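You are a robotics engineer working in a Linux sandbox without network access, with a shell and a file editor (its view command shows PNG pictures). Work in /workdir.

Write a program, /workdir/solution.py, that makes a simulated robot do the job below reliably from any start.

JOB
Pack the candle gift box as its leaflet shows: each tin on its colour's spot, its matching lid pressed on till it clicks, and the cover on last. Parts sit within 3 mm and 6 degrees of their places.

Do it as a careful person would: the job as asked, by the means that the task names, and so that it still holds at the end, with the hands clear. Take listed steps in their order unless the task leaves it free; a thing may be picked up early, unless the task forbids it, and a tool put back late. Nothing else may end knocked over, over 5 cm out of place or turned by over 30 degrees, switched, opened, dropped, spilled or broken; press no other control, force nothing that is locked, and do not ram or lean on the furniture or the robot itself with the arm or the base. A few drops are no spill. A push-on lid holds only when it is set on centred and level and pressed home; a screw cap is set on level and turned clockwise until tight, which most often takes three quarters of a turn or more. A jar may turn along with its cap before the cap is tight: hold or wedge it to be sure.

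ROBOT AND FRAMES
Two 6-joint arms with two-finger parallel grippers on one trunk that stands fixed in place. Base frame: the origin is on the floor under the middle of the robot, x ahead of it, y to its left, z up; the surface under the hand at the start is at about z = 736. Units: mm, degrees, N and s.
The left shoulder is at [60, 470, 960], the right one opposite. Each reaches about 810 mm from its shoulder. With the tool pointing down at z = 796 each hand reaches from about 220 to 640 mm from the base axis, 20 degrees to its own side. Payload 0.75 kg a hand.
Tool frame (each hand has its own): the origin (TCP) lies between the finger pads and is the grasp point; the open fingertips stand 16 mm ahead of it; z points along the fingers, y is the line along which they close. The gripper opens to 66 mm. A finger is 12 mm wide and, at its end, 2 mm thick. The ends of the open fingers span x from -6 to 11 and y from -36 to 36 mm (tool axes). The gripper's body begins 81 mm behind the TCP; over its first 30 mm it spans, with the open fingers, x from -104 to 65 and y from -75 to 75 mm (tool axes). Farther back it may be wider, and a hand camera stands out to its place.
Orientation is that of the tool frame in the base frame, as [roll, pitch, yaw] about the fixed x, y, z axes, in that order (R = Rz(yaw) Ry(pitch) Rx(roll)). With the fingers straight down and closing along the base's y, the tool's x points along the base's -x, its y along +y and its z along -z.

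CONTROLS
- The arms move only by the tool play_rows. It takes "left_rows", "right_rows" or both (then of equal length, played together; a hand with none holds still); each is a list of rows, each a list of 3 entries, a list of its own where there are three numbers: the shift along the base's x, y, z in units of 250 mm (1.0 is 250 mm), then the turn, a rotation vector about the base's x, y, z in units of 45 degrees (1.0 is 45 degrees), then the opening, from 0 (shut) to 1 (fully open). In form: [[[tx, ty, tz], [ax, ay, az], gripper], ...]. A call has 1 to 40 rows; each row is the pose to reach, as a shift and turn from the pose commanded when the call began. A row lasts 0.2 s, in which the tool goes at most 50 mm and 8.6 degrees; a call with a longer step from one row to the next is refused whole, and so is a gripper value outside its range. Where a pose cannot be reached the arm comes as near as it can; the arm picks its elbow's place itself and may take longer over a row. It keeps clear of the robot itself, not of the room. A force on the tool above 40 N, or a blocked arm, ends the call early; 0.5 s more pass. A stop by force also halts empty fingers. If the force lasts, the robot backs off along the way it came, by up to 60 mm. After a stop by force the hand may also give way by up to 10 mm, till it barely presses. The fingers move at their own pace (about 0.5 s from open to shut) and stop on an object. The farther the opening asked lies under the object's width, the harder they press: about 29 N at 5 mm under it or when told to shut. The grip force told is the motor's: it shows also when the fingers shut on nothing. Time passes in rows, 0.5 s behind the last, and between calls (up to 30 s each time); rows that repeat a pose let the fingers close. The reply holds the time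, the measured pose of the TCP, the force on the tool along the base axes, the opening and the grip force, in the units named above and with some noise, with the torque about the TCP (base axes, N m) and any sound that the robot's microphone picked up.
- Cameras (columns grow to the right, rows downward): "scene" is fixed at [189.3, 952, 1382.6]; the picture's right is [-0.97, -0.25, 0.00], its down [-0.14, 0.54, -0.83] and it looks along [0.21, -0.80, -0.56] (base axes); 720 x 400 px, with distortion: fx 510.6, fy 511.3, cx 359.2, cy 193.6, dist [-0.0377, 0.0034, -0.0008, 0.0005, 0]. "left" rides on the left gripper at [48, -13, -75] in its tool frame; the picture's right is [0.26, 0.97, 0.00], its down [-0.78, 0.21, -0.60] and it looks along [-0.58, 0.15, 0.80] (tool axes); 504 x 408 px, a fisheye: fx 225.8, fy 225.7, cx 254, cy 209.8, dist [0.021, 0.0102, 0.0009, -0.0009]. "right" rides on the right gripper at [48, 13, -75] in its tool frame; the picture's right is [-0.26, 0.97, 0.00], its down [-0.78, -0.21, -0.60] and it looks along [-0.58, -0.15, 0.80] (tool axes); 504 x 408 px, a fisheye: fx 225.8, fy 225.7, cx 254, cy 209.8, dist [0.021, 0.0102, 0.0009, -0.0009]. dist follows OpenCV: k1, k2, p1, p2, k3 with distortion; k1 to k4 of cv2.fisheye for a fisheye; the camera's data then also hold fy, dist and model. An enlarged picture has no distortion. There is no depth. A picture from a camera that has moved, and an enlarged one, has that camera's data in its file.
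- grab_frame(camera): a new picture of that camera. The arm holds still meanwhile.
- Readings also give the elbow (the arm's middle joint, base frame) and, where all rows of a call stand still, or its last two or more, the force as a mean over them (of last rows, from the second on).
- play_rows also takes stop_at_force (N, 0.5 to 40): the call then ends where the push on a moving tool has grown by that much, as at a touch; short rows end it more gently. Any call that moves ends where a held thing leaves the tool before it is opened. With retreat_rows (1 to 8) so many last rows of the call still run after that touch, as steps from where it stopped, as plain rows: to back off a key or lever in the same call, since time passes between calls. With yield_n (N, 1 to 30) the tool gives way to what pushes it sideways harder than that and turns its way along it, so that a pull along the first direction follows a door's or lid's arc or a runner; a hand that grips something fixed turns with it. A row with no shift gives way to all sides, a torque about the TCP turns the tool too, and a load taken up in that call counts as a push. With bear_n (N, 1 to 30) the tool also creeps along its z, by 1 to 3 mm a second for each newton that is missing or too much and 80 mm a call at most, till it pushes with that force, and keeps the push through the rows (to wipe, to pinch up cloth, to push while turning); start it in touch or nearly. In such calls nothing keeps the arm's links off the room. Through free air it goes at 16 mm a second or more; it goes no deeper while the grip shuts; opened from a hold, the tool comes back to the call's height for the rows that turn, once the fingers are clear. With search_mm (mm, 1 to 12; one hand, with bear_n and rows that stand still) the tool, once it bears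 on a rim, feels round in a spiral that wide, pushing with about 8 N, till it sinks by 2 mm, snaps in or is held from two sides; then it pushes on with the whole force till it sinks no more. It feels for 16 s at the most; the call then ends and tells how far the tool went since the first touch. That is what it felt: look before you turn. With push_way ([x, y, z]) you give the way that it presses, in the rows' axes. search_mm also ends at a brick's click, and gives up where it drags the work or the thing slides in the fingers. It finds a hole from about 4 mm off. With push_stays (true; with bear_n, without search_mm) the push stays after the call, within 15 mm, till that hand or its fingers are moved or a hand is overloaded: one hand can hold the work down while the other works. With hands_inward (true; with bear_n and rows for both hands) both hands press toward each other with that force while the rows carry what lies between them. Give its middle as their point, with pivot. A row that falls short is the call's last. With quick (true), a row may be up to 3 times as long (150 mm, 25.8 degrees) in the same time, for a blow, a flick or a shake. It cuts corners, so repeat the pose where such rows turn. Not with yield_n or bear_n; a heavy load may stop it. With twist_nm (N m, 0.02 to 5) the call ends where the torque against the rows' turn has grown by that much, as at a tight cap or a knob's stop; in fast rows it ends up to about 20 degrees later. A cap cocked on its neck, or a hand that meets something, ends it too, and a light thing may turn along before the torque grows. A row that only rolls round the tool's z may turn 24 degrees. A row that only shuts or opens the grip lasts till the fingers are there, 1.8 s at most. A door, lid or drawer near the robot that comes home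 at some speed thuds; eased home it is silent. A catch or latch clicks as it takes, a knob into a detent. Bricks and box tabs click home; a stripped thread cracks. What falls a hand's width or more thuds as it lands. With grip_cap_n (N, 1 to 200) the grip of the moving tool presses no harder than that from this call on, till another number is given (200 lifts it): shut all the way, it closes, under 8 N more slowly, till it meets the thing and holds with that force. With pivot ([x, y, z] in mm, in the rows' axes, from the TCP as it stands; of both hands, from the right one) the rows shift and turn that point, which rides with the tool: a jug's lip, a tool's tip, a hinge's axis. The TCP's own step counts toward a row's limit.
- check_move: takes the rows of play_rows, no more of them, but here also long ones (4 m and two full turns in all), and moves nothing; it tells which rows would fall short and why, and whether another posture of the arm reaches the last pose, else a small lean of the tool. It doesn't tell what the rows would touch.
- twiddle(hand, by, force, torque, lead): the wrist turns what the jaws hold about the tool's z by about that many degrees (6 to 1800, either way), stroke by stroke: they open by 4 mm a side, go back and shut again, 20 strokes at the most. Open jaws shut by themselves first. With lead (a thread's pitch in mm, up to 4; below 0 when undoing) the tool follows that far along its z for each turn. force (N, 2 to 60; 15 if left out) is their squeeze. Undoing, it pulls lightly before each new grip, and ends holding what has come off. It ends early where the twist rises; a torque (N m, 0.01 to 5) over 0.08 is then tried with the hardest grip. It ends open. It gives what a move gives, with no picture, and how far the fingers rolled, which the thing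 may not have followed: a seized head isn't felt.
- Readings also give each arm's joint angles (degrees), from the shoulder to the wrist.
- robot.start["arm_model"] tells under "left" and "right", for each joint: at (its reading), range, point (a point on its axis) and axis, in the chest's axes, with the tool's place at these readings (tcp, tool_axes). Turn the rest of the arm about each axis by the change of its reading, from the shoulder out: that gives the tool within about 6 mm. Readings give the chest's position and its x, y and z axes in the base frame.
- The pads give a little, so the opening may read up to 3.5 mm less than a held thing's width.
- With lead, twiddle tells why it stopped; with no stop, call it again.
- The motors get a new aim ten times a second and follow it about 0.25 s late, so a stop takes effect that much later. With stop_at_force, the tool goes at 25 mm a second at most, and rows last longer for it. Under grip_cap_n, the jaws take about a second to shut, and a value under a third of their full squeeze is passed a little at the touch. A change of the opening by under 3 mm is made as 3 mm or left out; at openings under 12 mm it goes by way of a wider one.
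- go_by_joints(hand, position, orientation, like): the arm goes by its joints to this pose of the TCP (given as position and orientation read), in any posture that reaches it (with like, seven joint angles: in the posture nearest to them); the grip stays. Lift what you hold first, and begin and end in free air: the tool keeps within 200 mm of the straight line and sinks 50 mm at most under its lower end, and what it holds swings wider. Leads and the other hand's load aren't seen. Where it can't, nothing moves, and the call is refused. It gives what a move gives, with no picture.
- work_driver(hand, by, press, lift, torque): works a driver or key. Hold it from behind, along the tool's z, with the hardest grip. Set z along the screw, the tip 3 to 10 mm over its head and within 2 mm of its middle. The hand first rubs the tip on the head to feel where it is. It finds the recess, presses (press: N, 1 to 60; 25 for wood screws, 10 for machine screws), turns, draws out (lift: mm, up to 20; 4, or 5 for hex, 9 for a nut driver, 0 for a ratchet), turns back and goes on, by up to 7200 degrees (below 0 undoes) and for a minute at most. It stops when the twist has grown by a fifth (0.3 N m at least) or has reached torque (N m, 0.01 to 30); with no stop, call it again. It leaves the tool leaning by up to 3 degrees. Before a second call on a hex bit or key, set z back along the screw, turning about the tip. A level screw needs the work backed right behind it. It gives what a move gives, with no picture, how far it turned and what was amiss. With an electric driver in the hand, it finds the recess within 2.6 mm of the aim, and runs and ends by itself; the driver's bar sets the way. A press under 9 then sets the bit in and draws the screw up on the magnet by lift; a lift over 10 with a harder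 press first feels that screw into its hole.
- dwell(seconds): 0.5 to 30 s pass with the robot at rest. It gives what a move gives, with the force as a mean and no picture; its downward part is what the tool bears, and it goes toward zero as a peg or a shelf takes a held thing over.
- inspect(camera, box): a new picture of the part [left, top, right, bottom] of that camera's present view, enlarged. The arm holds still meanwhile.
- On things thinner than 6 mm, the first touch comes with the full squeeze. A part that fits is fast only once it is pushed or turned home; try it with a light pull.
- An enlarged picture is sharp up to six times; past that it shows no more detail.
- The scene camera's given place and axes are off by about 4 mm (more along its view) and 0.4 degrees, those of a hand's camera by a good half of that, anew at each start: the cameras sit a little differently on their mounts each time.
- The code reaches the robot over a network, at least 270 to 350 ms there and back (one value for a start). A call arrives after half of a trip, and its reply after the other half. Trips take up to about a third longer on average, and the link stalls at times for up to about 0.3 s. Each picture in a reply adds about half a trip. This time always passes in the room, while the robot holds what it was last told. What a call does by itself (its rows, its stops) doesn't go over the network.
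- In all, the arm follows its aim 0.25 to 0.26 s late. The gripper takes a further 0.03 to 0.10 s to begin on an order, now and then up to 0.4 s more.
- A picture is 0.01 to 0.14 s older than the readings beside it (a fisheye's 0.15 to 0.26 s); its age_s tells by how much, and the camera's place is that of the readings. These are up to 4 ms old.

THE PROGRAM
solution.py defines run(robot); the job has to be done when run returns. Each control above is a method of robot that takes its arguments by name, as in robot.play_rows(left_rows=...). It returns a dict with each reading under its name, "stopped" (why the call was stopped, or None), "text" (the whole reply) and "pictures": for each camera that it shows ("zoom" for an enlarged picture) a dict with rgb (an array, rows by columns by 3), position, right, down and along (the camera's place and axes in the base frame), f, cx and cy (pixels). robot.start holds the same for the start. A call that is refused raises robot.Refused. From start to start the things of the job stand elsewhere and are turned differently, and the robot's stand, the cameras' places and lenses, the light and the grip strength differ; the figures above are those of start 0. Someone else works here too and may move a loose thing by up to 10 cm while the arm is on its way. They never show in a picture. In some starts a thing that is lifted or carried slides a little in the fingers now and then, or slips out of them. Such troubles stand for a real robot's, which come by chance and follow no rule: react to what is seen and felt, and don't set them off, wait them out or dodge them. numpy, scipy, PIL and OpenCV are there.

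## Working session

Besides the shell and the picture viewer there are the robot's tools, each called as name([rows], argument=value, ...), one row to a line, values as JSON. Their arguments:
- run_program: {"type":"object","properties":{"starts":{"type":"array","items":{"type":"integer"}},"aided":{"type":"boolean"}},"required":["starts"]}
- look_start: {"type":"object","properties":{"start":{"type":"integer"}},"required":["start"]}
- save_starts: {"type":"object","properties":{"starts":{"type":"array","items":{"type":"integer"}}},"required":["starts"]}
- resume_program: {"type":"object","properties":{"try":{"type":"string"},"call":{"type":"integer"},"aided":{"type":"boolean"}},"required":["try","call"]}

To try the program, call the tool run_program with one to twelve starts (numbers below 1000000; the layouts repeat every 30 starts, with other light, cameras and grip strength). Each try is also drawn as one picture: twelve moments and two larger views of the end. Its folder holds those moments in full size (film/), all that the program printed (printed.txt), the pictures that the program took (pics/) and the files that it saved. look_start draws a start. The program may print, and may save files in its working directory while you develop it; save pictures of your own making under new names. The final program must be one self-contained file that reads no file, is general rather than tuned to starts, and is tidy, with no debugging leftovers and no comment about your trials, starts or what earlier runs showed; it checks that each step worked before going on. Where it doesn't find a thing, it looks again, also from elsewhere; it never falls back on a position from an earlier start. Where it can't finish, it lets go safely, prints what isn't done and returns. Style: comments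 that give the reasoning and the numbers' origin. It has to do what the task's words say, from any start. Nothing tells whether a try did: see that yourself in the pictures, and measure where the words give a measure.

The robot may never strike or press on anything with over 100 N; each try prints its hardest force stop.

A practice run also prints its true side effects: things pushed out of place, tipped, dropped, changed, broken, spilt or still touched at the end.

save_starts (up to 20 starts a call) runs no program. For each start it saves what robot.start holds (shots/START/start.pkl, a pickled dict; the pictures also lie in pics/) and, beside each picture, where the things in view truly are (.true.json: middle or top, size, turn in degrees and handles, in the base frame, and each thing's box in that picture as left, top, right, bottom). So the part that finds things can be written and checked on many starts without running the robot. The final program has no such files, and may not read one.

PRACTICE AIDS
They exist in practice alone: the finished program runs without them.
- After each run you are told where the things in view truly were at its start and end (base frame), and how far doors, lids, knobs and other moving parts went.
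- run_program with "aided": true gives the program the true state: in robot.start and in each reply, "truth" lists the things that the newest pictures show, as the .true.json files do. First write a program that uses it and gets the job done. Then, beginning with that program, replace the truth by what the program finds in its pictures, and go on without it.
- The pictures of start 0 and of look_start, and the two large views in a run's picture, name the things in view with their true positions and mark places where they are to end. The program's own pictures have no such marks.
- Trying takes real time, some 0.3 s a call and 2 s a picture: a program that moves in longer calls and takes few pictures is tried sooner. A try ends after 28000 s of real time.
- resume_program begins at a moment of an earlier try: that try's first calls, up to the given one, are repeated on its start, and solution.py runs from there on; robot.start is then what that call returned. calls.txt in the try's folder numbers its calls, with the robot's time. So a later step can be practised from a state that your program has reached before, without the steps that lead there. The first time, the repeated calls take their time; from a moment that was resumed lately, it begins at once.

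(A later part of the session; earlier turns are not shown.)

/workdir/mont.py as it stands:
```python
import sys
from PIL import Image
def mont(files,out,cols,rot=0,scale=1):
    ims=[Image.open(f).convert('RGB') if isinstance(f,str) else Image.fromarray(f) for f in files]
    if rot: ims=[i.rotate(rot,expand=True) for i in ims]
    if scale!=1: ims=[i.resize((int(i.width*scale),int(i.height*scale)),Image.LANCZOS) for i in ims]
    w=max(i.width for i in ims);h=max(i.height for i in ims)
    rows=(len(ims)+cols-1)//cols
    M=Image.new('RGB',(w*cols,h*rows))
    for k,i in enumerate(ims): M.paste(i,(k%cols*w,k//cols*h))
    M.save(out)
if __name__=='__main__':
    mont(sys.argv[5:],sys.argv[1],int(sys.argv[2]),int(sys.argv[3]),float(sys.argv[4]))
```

View /workdir/tmp/a.png

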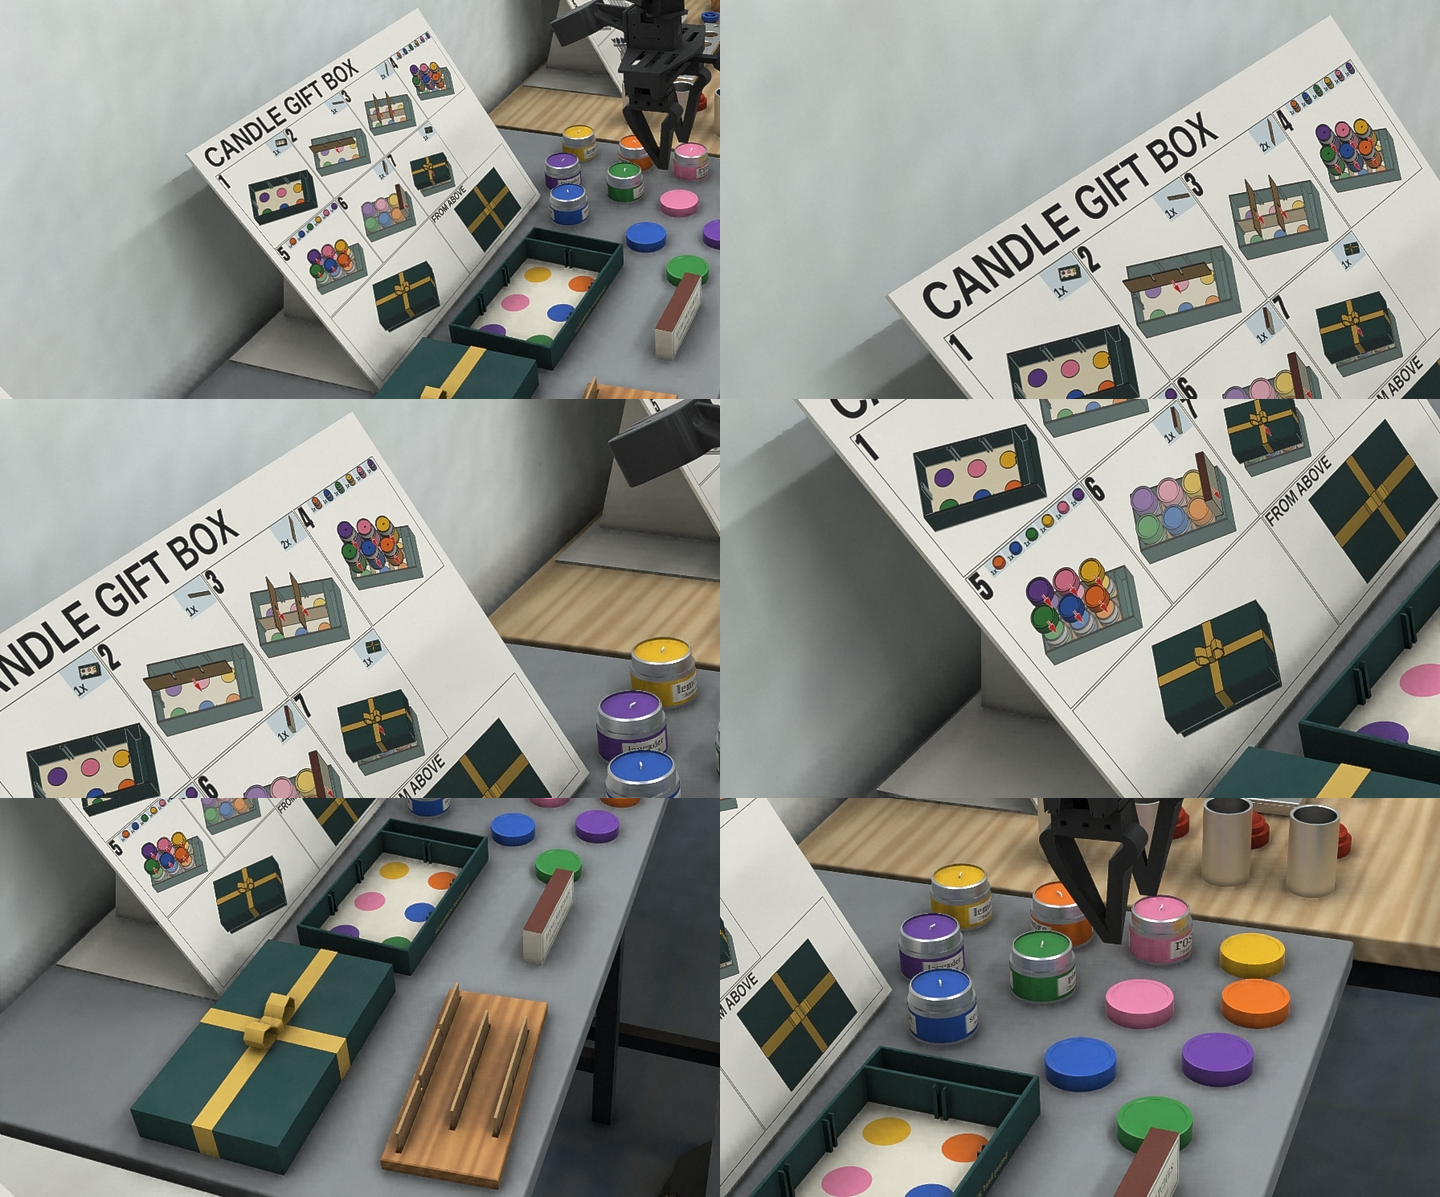

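View /workdir/tmp/b.png

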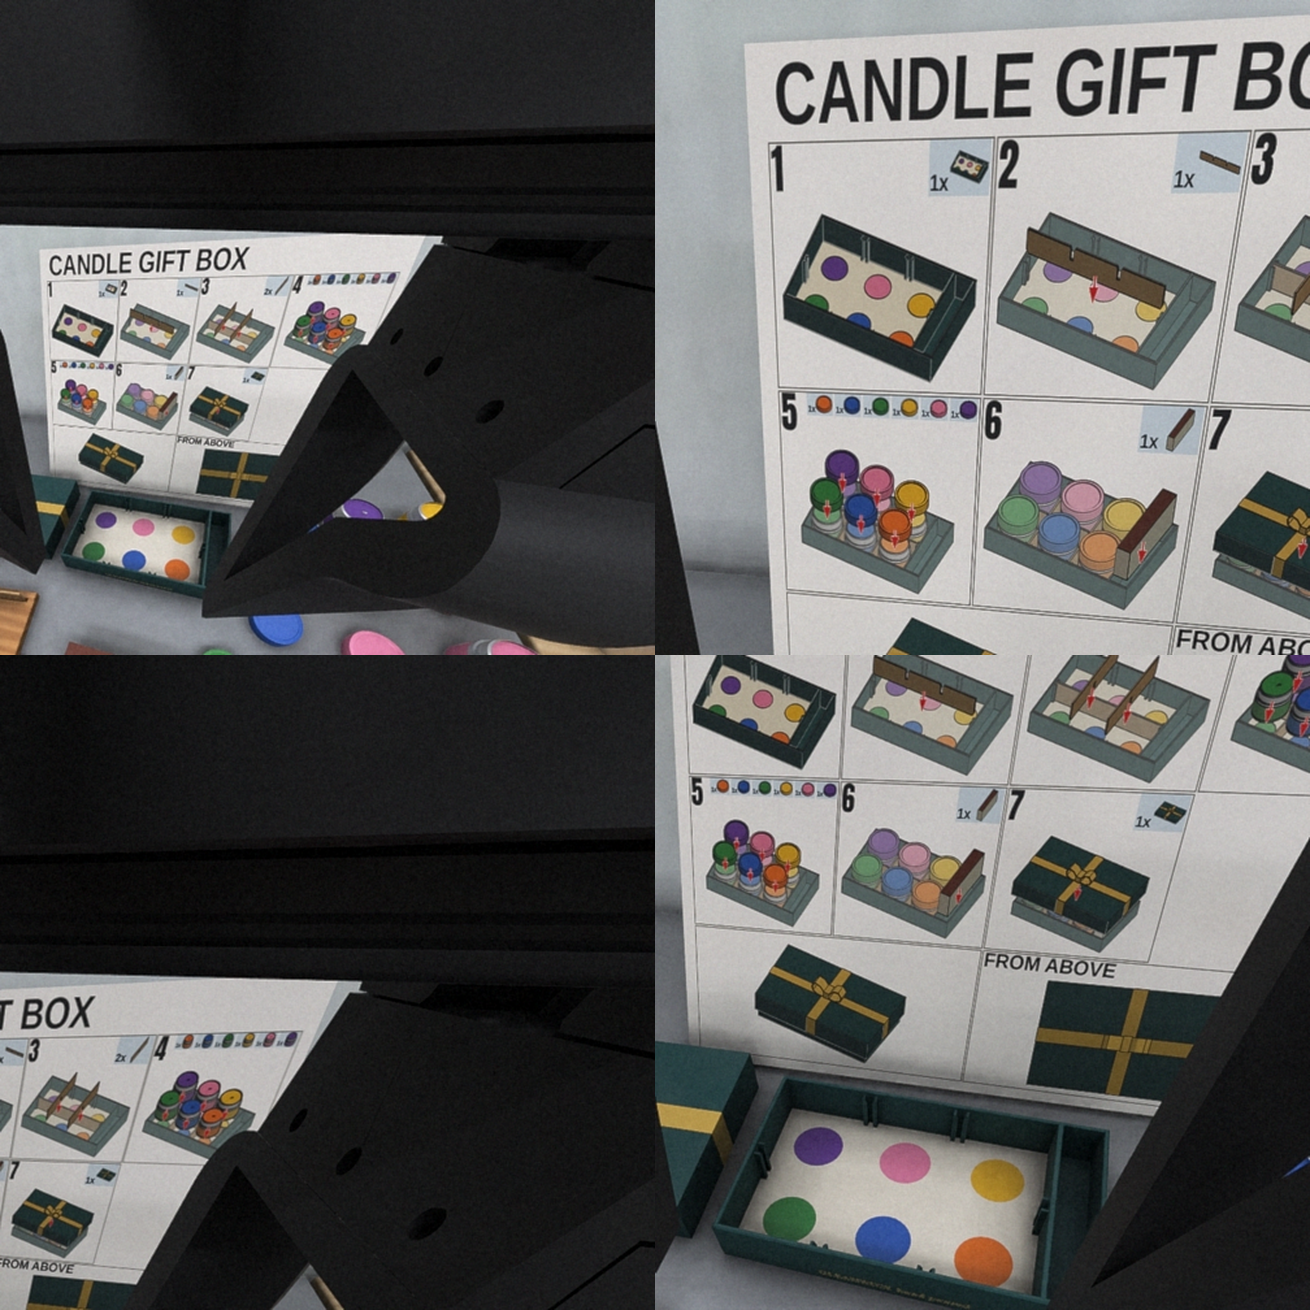

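View /workdir/tmp/c.png

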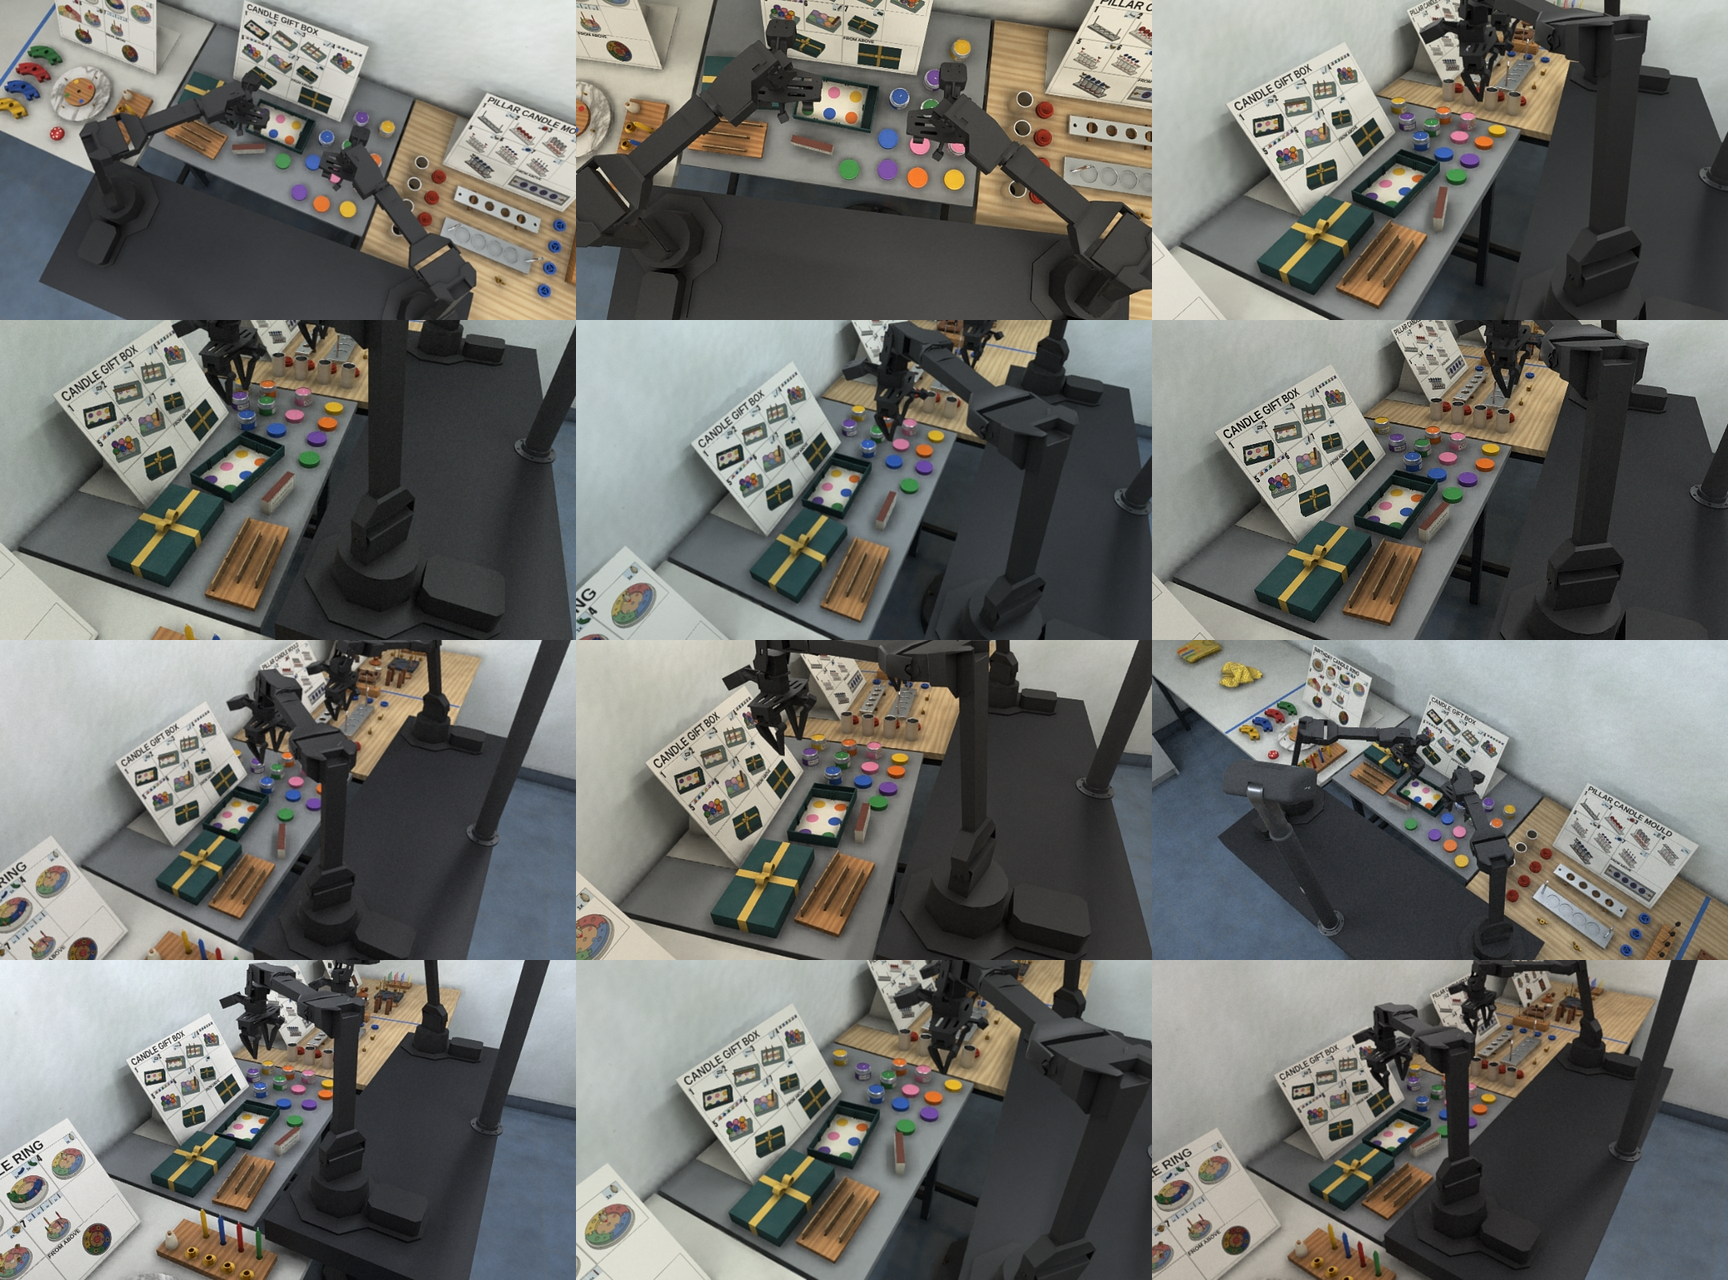

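```bash
cd /workdir; cat > stats.py <<'E'
import json,glob,pickle,numpy as np,collections
np.set_printoptions(suppress=True,precision=1,linewidth=200)
D=collections.defaultdict(dict)
for s in range(20):
    for c in ['scene','left','right']:
        for t in json.load(open(f'shots/{s}/pics/000_{c}.true.json'))['things']:
            D[t['name']][(s,tuple(t['centre']))]=t['centre']+[t['yaw']]+t['size']+t['foot_top_z']
            extra=set(t)-{'name','centre','size','yaw','tilt','foot_top_z','box'}
            if extra: print(t)
for n,d in D.items():
    a=np.array(list(d.values())); print(n,len(a),'\n  ',a.min(0),'\n  ',a.max(0))
for s in range(20):
    p=pickle.load(open(f'shots/{s}/start.pkl','rb'))
    P=p['pictures']
    b=[v for k,v in D['teal gift box'].items() if k[0]==s]
    print(s,p['left_position'],p['left_orientation'],p['right_position'],P['scene']['position'],P['scene']['rgb'].shape,P['scene']['f'],P['left']['rgb'].shape,P['left']['f'],P['left'].get('model'),b[0][:4] if b else None)
print(p.keys())
E
python3 stats.py; python3 mont.py tmp/c.png 4 180 0.9 shots/{1,2,3,4,5,6}/pics/000_{left,right}.png
```

```text
teal gift box 20 
   [ 429.   -6.  748. -103.  212.  125.   33.  731.  764.] 
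   [564. 218. 765. -80. 212. 125.  33. 748. 781.]
long divider 20 
   [ 331.  239.  750. -100.  177.    3.   28.  736.  764.] 
   [493. 451. 767. -75. 177.   3.  28. 753. 781.]
short divider 40 
   [ 259.  233.  750. -100.  117.    3.   28.  736.  764.] 
   [457. 449. 767. -75. 117.   3.  28. 753. 781.]
purple candle tin 20 
   [ 552. -243.  752. -146.   52.   52.   42.  731.  773.] 
   [ 709.  -29.  769. -111.   52.   52.   42.  748.  790.]
pink candle tin 20 
   [ 378. -341.  752. -128.   52.   52.   42.  731.  773.] 
   [ 549. -133.  769.  -90.   52.   52.   42.  748.  790.]
yellow candle tin 20 
   [ 556. -322.  752. -134.   52.   52.   42.  731.  773.] 
   [770. -83. 769. -73.  52.  52.  42. 748. 790.]
green candle tin 20 
   [ 468. -250.  752.  -95.   52.   52.   42.  731.  773.] 
   [626. -38. 769. -72.  52.  52.  42. 748. 790.]
blue candle tin 20 
   [ 482. -166.  752.  -77.   52.   52.   42.  731.  773.] 
   [618.  53. 769. -43.  52.  52.  42. 748. 790.]
orange candle tin 20 
   [ 472. -334.  752.  -67.   52.   52.   42.  731.  773.] 
   [ 643. -121.  769.  -36.   52.   52.   42.  748.  790.]
long matchbox 20 
   [ 310.   58.  752. -106.  110.   20.   42.  731.  773.] 
   [433. 264. 769. -55. 110.  20.  42. 748. 790.]
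teal box cover 20 
   [442. 263. 760. -96. 221. 134.  57. 731. 788.] 
   [598. 475. 777. -83. 221. 134.  57. 748. 805.]
purple tin lid 20 
   [ 295. -184.  738. -120.   54.   52.   14.  731.  745.] 
   [456.  38. 755. -70.  54.  52.  14. 748. 762.]
pink tin lid 20 
   [ 372. -261.  738. -102.   54.   52.   14.  731.  745.] 
   [533. -39. 755. -75.  54.  52.  14. 748. 762.]
yellow tin lid 20 
   [ 289. -361.  738. -109.   54.   52.   14.  731.  745.] 
   [ 474. -132.  755.  -74.   54.   52.   14.  748.  762.]
green tin lid 20 
   [ 284.  -52.  738. -118.   54.   52.   14.  731.  745.] 
   [430. 143. 755. -61.  54.  52.  14. 748. 762.]
0 [378.7, 175.1, 972.2] [179.1, -1.0, 179.8] [336.0, -108.0, 1024.5] [ 189.3  952.  1382.6] (400, 720, 3) 510.6 (408, 504, 3) 225.8 fisheye [539.0, 181.0, 752.0, -95.0]
1 [376.0, 180.6, 974.9] [179.1, -1.0, 179.9] [326.2, -135.4, 984.7] [ -19.   -93.4 2130.7] (400, 720, 3) 534.5 (408, 504, 3) 225.8 fisheye [499.0, 121.0, 753.0, -93.0]
2 [359.5, 213.6, 1047.4] [179.2, -1.0, 179.8] [336.8, -100.9, 998.9] [ 139.9   37.9 1825.7] (400, 720, 3) 516.3 (408, 504, 3) 225.8 fisheye [459.0, 147.0, 752.0, -94.0]
3 [326.6, 136.1, 1033.7] [179.0, -0.8, 179.8] [331.6, -119.5, 1034.2] [ 141.3  891.8 1395.7] (400, 720, 3) 522.2 (408, 504, 3) 225.8 fisheye [522.0, 144.0, 748.0, -100.0]
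4 [397.5, 260.0, 1003.7] [179.4, -1.1, 179.9] [344.3, -71.3, 985.6] [  34.6  910.6 1412.7] (400, 720, 3) 534.5 (408, 504, 3) 225.8 fisheye [442.0, 198.0, 757.0, -102.0]
5 [364.4, 204.9, 1040.4] [179.2, -0.9, 179.8] [266.9, -111.3, 1061.0] [ 170.5  829.3 1531. ] (400, 720, 3) 465.7 (408, 504, 3) 225.8 fisheye [539.0, 166.0, 751.0, -89.0]
6 [265.5, 117.7, 1083.8] [178.9, -0.6, 179.9] [332.2, -117.6, 1036.2] [ 105.6  931.2 1420.1] (400, 720, 3) 528.6 (408, 504, 3) 225.8 fisheye [501.0, 179.0, 763.0, -93.0]
7 [351.1, 227.2, 1067.2] [179.1, -1.0, 179.8] [278.3, -75.9, 1070.7] [-141.3 1024.9 1668.3] (400, 720, 3) 534.5 (408, 504, 3) 225.8 fisheye [510.0, 176.0, 763.0, -86.0]
8 [441.7, 338.2, 1032.9] [179.5, -1.2, 179.9] [333.9, -113.1, 1001.5] [  78.1  952.1 1407.6] (400, 720, 3) 497.6 (408, 504, 3) 225.8 fisheye [440.0, 207.0, 753.0, -84.0]
9 [387.3, 153.5, 954.4] [179.0, -1.0, 179.7] [325.3, -136.2, 1000.8] [-399.3 -613.5 2228. ] (400, 720, 3) 534.5 (408, 504, 3) 225.8 fisheye [455.0, 134.0, 761.0, -89.0]
10 [377.0, 266.8, 1056.6] [179.3, -1.0, 179.8] [280.2, -67.7, 1035.2] [-169.2 1153.7 1526.9] (400, 720, 3) 534.5 (408, 504, 3) 225.8 fisheye [471.0, 208.0, 755.0, -85.0]
11 [313.2, 166.0, 1065.1] [179.0, -0.8, 179.9] [333.4, -113.4, 1017.7] [ 205.7  839.4 1486.1] (400, 720, 3) 488.5 (408, 504, 3) 225.8 fisheye [552.0, 143.0, 763.0, -87.0]
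12 [388.6, 284.5, 1015.0] [179.4, -1.1, 179.9] [335.2, -108.9, 1040.7] [-287.6 1068.5 1614.9] (400, 720, 3) 534.5 (408, 504, 3) 225.8 fisheye [463.0, 197.0, 751.0, -90.0]
13 [318.8, 153.5, 1038.0] [179.1, -0.8, 179.9] [326.2, -134.8, 1020.7] [  86.7  733.5 1529.4] (400, 720, 3) 503.0 (408, 504, 3) 225.8 fisheye [553.0, 140.0, 753.0, -101.0]
14 [421.7, 334.6, 1003.3] [179.6, -1.1, 179.8] [335.1, -107.3, 1031.3] [ -41.   608.4 1667.3] (400, 720, 3) 460.9 (408, 504, 3) 225.8 fisheye [470.0, 218.0, 754.0, -84.0]
15 [409.5, 259.8, 998.4] [179.4, -1.1, 179.9] [341.8, -84.2, 979.0] [  86.1  249.1 1809.8] (400, 720, 3) 531.1 (408, 504, 3) 225.8 fisheye [429.0, 200.0, 763.0, -89.0]
16 [348.5, 231.2, 1049.9] [179.2, -0.9, 179.9] [275.5, -83.4, 1044.6] [  61.2  887.5 1427. ] (400, 720, 3) 503.7 (408, 504, 3) 225.8 fisheye [460.0, 185.0, 750.0, -91.0]
17 [345.9, 71.4, 1022.3] [178.9, -0.8, 179.7] [431.0, -365.7, 1018.6] [  233.1 -1250.5  1148.6] (400, 720, 3) 534.5 (408, 504, 3) 225.8 fisheye [564.0, -6.0, 757.0, -80.0]
18 [265.0, 117.0, 1070.5] [179.0, -0.7, 179.8] [333.4, -115.9, 1041.6] [  73.1  726.2 1524.7] (400, 720, 3) 465.1 (408, 504, 3) 225.8 fisheye [510.0, 138.0, 759.0, -103.0]
19 [318.6, 154.6, 1028.2] [179.1, -0.7, 179.8] [328.3, -131.0, 1035.0] [-676.5 1704.9 2080.7] (400, 720, 3) 534.5 (408, 504, 3) 225.8 fisheye [500.0, 192.0, 765.0, -90.0]
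dict_keys(['stopped', 'text', 't', 'left_position', 'left_orientation', 'left_ft_force', 'left_wrist_torque', 'left_finger_gap', 'left_gripper_force', 'left_joint angles', 'left_elbow', 'right_position', 'right_orientation', 'right_ft_force', 'right_wrist_torque', 'right_finger_gap', 'right_gripper_force', 'right_joint angles', 'right_elbow', 'chest position', 'chest axes', 'pictures', 'arm_model'])
```

View /workdir/tmp/c.png

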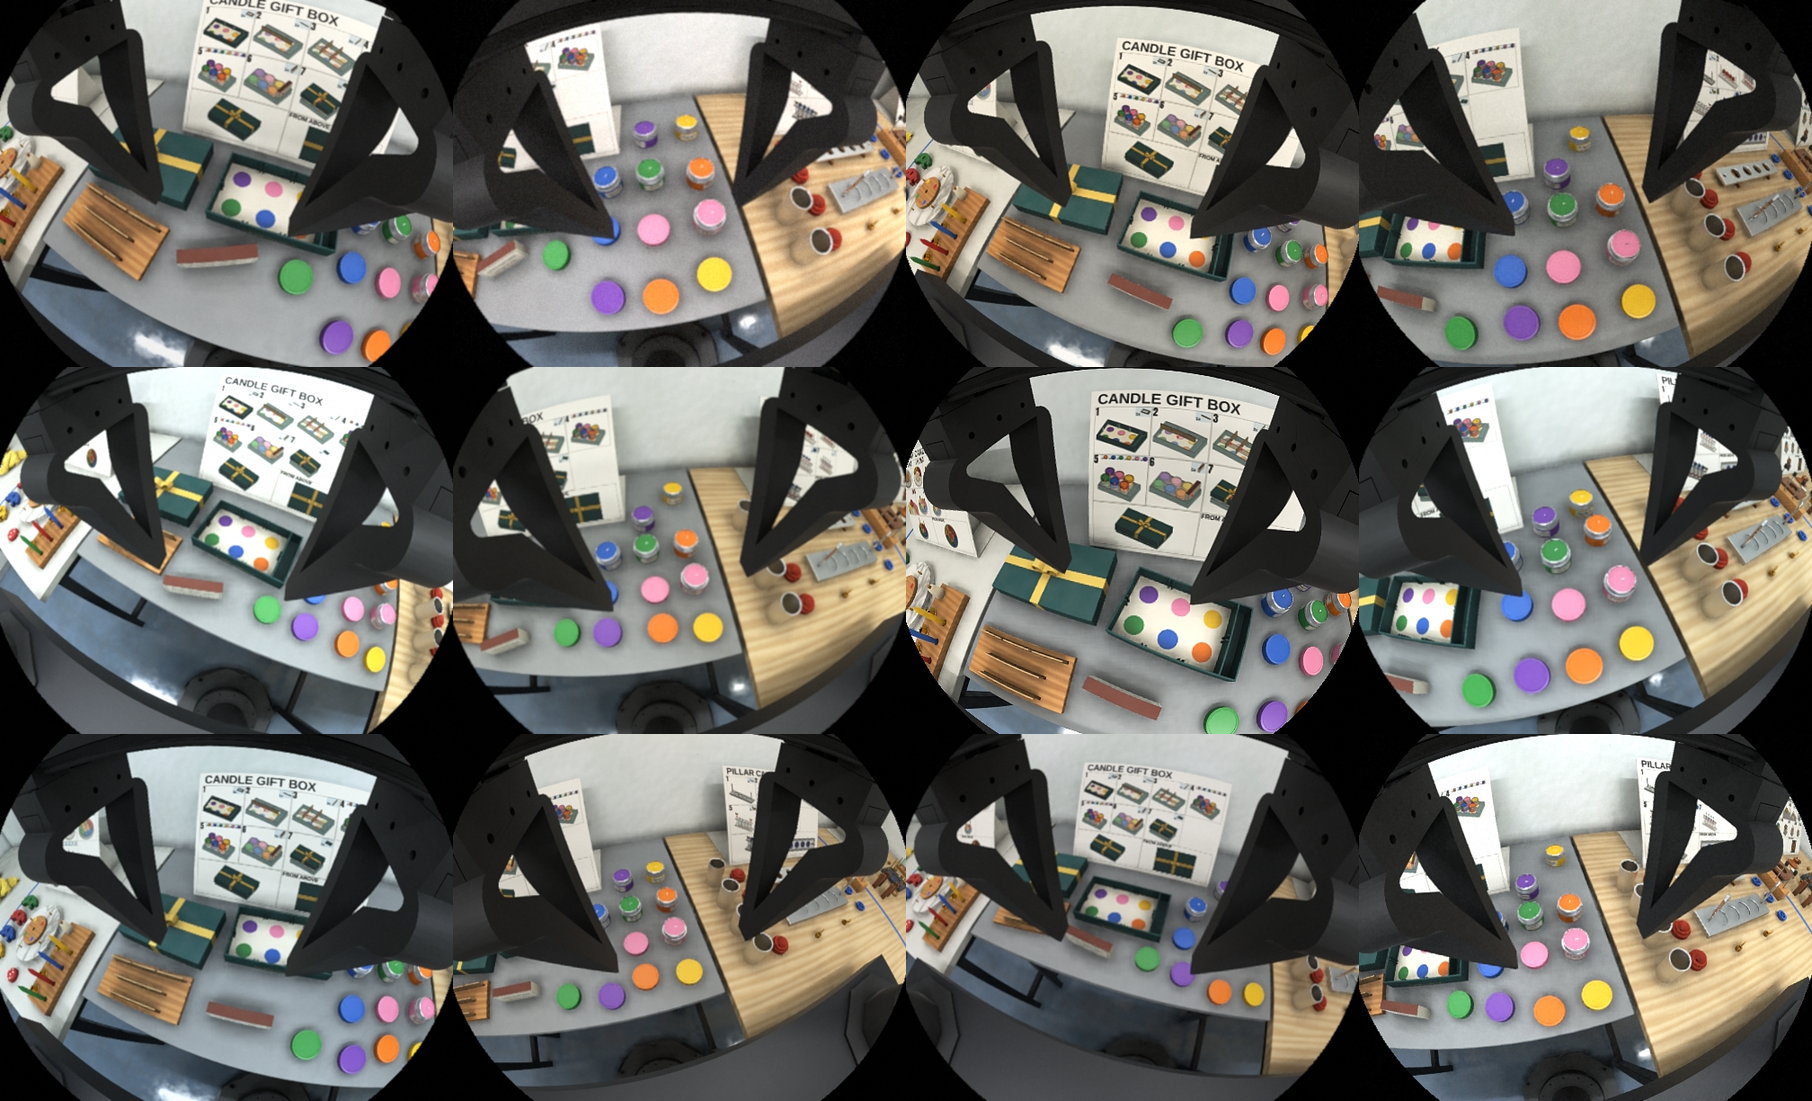

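```bash
cd /workdir
cat > solution.py <<'E'
import numpy as np, pickle
from scipy.spatial.transform import Rotation as Ro
LOG=[]
def pose(r,h): return np.array(r[h+'_position']),Ro.from_euler('xyz',r[h+'_orientation'],degrees=True).as_matrix()
def tool(yaw,tilt):
    return (Ro.from_euler('z',yaw,degrees=True)*Ro.from_euler('y',-tilt,degrees=True)).as_matrix()@np.diag([-1.,1,-1])
def run(robot):
    st={'r':robot.start}
    LOG.append(('start',robot.start))
    def rel(h,d,w,g=1,n=None,hold=0,**k):
        d=np.array(d,float);w=np.array(w,float)
        n=n or int(max(np.linalg.norm(d)/30,np.degrees(np.linalg.norm(w))/7))+1
        rows=[[list(d/250*(i+1)/n),list(np.degrees(w)/45*(i+1)/n),g] for i in range(n)]
        rows+=rows[-1:]*hold
        r=robot.play_rows(**{h+'_rows':rows},**k); st['r']=r; LOG.append(('move',r)); return r
    def go(h,p,R,g=1):
        p0,R0=pose(st['r'],h)
        r=rel(h,p-p0,Ro.from_matrix(R@R0.T).as_rotvec(),g)
        p1,R1=pose(r,h)
        print('go',p,'err',(p1-p).round(1),np.degrees(Ro.from_matrix(R1@R.T).as_rotvec()).round(1),r[h+'_ft_force'],r['stopped'],r['t'])
    def pic(h):
        r=robot.grab_frame(camera=h); LOG.append(('pic',r)); return r
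    def zoom(h,b):
        r=robot.inspect(camera=h,box=b); LOG.append(('zoom',r)); return r
    T={t['name']:t for t in robot.start['truth']}
    b=np.array(T['teal gift box']['centre'])
    h='left'
    go(h,b+[-20,0,110],tool(0,10)); print(st['r']['text'],st['r'].keys(),st['r']['pictures'].keys()); r=pic(h); print(r['text'],r.keys())
    for ax in range(3):
      for s in [1]*6+[-1]*8:
        p0,R0=pose(st['r'],h); r=rel(h,np.eye(3)[ax]*s,[0,0,0]); print(ax,s,(pose(r,h)[0]-p0).round(1),r['left_joint angles'],r['left_ft_force'],r['t'])
    for d,y,t in [([-20,0,60],0,0),([-20,30,50],-45,0),([-20,30,50],-90,0),([-20,0,50],-45,30),([0,-50,40],0,15),([-20,40,40],30,0),([-20,0,60],-90,30)]:
        go(h,b+d,tool(y,t)); pic(h); zoom(h,[150,60,360,270])
    c=np.array(T['long divider']['centre'])
    for d,y,t in [([-40,0,60],0,0),([-40,0,50],-45,10),([-40,0,50],-90,0),([-110,0,40],0,20)]:
        go(h,c+d,tool(y,t)); pic(h); zoom(h,[150,60,360,270])
    c=np.array(T['teal box cover']['centre'])
    for d,y,t in [([-40,0,70],0,0),([-20,10,60],-45,10),([0,20,60],-90,0)]:
        go(h,c+d,tool(y,t)); pic(h); zoom(h,[150,60,360,270])
    pickle.dump(LOG,open('log.pkl','wb'))
E
```

```text
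(no output)
```

run_program(starts=[4], aided=true)

```text
start 4: the program ran to its end; ended at 97 s after 86 calls; force stops 0; side effects: none; picture: runs/003_start4/film.png
truly, at the start (base frame, mm): teal gift box middle [442.0, 198.0, 757.0], turned -102.0 degrees; long divider middle [331.0, 451.0, 759.0], turned -87.0 degrees; short divider middle [295.0, 449.0, 759.0], turned -87.0 degrees; short divider middle [259.0, 447.0, 759.0], turned -87.0 degrees; purple candle tin middle [567.0, -62.0, 761.0], turned -128.0 degrees; pink candle tin middle [402.0, -152.0, 761.0], turned -111.0 degrees; yellow candle tin middle [596.0, -144.0, 761.0], turned -88.0 degrees; green candle tin middle [483.0, -65.0, 761.0], turned -77.0 degrees; blue candle tin middle [504.0, 24.0, 761.0], turned -57.0 degrees; orange candle tin middle [517.0, -153.0, 761.0], turned -39.0 degrees; long matchbox middle [310.0, 264.0, 761.0], turned -100.0 degrees; teal box cover middle [478.0, 448.0, 769.0], turned -90.0 degrees; purple tin lid middle [301.0, 19.0, 747.0], turned -106.0 degrees; pink tin lid middle [396.0, -64.0, 747.0], turned -93.0 degrees; yellow tin lid middle [303.0, -145.0, 747.0], turned -81.0 degrees; green tin lid middle [291.0, 109.0, 747.0], turned -100.0 degrees
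truly, at the end (base frame, mm): teal gift box middle [442.0, 198.0, 757.0], turned -102.0 degrees; long divider middle [331.0, 451.0, 759.0], turned -87.0 degrees; short divider middle [295.0, 449.0, 759.0], turned -87.0 degrees; short divider middle [259.0, 447.0, 759.0], turned -87.0 degrees; purple candle tin middle [567.0, -62.0, 761.0], turned -128.0 degrees; pink candle tin middle [402.0, -152.0, 761.0], turned -111.0 degrees; yellow candle tin middle [596.0, -144.0, 761.0], turned -88.0 degrees; green candle tin middle [483.0, -65.0, 761.0], turned -77.0 degrees; blue candle tin middle [504.0, 24.0, 761.0], turned -57.0 degrees; orange candle tin middle [517.0, -153.0, 761.0], turned -39.0 degrees; long matchbox middle [310.0, 264.0, 761.0], turned -100.0 degrees; teal box cover middle [478.0, 448.0, 769.0], turned -90.0 degrees; purple tin lid middle [301.0, 19.0, 747.0], turned -106.0 degrees; pink tin lid middle [396.0, -64.0, 747.0], turned -93.0 degrees; yellow tin lid middle [303.0, -145.0, 747.0], turned -81.0 degrees; green tin lid middle [291.0, 109.0, 747.0], turned -100.0 degrees
7, 2.1, -1.1] 30.9
1 -1 [-0.4 -1.2  0.3] [39.9, 21.6, 0.0, 100.2, -8.1, 51.4, 44.5] [-1.8, 1.4, -1.2] 32.0
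2 1 [ 0.9 -0.7  0.9] [39.9, 21.6, 0.0, 100.0, -8.1, 51.5, 44.5] [-1.5, 1.8, -1.0] 33.1
2 1 [-0.5  0.   0.2] [39.9, 21.6, 0.0, 99.9, -8.1, 51.7, 44.5] [-1.8, 2.1, -0.3] 34.1
2 1 [-0.3  0.3  0.2] [40.0, 21.6, 0.0, 99.8, -8.1, 52.0, 44.5] [0.3, 0.9, -1.7] 35.2
2 1 [-0.3  0.2  0.2] [40.0, 21.6, 0.0, 99.8, -8.1, 52.2, 44.5] [-0.6, 1.3, -1.9] 36.2
2 1 [0. 0. 0.] [40.0, 21.6, 0.0, 99.8, -8.1, 52.2, 44.5] [-1.3, 0.1, -2.1] 37.3
2 1 [-0.4  0.4  0.1] [40.0, 21.6, 0.0, 99.8, -8.1, 52.3, 44.5] [-0.1, 0.4, -1.9] 38.4
2 -1 [ 0.8 -0.7  0.8] [40.0, 21.6, 0.0, 99.6, -8.1, 52.4, 44.5] [-1.3, 0.7, -1.8] 39.4
2 -1 [ 0.3 -0.3  0. ] [40.0, 21.6, 0.0, 99.6, -8.1, 52.3, 44.5] [0.7, -0.4, -0.4] 40.6
2 -1 [ 0.2 -0.3  0.3] [40.0, 21.6, 0.0, 99.6, -8.1, 52.2, 44.5] [0.1, 0.7, -0.7] 41.6
2 -1 [ 0.2 -0.3  0.1] [40.0, 21.6, 0.0, 99.6, -8.1, 52.1, 44.5] [-0.2, 0.6, -0.9] 42.7
2 -1 [ 0.4 -0.3 -0.1] [40.0, 21.6, 0.0, 99.6, -8.1, 51.9, 44.5] [0.5, 0.6, -0.9] 43.8
2 -1 [ 0.5 -0.5  0. ] [40.0, 21.6, 0.0, 99.6, -8.1, 51.7, 44.5] [1.5, 0.0, 0.3] 44.9
2 -1 [ 0.5 -0.3  0.1] [40.0, 21.6, 0.0, 99.6, -8.1, 51.5, 44.5] [-0.4, -0.3, 0.0] 45.9
2 -1 [ 0.8 -0.6  0.1] [40.0, 21.6, 0.0, 99.6, -8.2, 51.2, 44.5] [0.2, 1.1, 1.1] 47.0
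go [422. 198. 817.] err [-5.   1.1 -0.9] [ 0.4 -0.1  0. ] [-3.3, 2.5, -0.1] None 48.3
go [422. 228. 807.] err [ 3.  -3.3 -2.4] [-0.5  1.2  0.3] [2.5, -1.9, -1.7] None 51.6
go [422. 228. 807.] err [ 0.1  0.9 -1.6] [-0.3  1.1 -0. ] [3.0, -3.1, -1.8] None 55.0
go [422. 198. 807.] err [ 1.9  2.7 -0.1] [1.4 0.  0. ] [2.7, -2.0, -2.5] None 58.4
go [442. 148. 797.] err [-1.5  3.1  3. ] [ 1.3 -1.2  0.5] [-3.3, 2.8, 1.3] None 61.8
go [422. 238. 797.] err [ 1.8 -5.7 -4. ] [ 0.5 -0.1 -0.4] [3.6, -3.0, -1.8] None 64.8
go [422. 198. 817.] err [-5.8  0.5  6.2] [ 0.5  2.5 -0.2] [-2.9, 1.5, 0.3] None 70.3
go [291. 451. 819.] err [ 5.9 -4.   4.3] [ 1.  -0.3 -1.3] [2.5, -0.8, -2.0] None 75.0
go [291. 451. 809.] err [0.2 0.8 1. ] [-0.5  0.2  0.6] [1.7, -0.3, 0.1] None 78.4
go [291. 451. 809.] err [-5.3  1.9 -0.6] [-0.4  0.3  1.1] [-3.2, -0.3, 1.2] None 81.7
go [221. 451. 799.] err [27.2  0.2  5.3] [  5.7   5.4 -29.5] [2.6, -0.3, 0.1] None 85.8
go [438. 448. 839.] err [-8.2 -1.1 -5.6] [ 0.4  0.7 -0.7] [-3.0, 0.3, -0.5] None 89.0
go [458. 458. 829.] err [ 0.  -1.6 -0.1] [-0.8  0.9  0.7] [-3.1, -0.5, 0.6] None 92.4
go [478. 468. 829.] err [1.3 2.7 0.4] [-1.1  0.4  0.6] [-3.8, 0.5, 0.4] None 95.7
```

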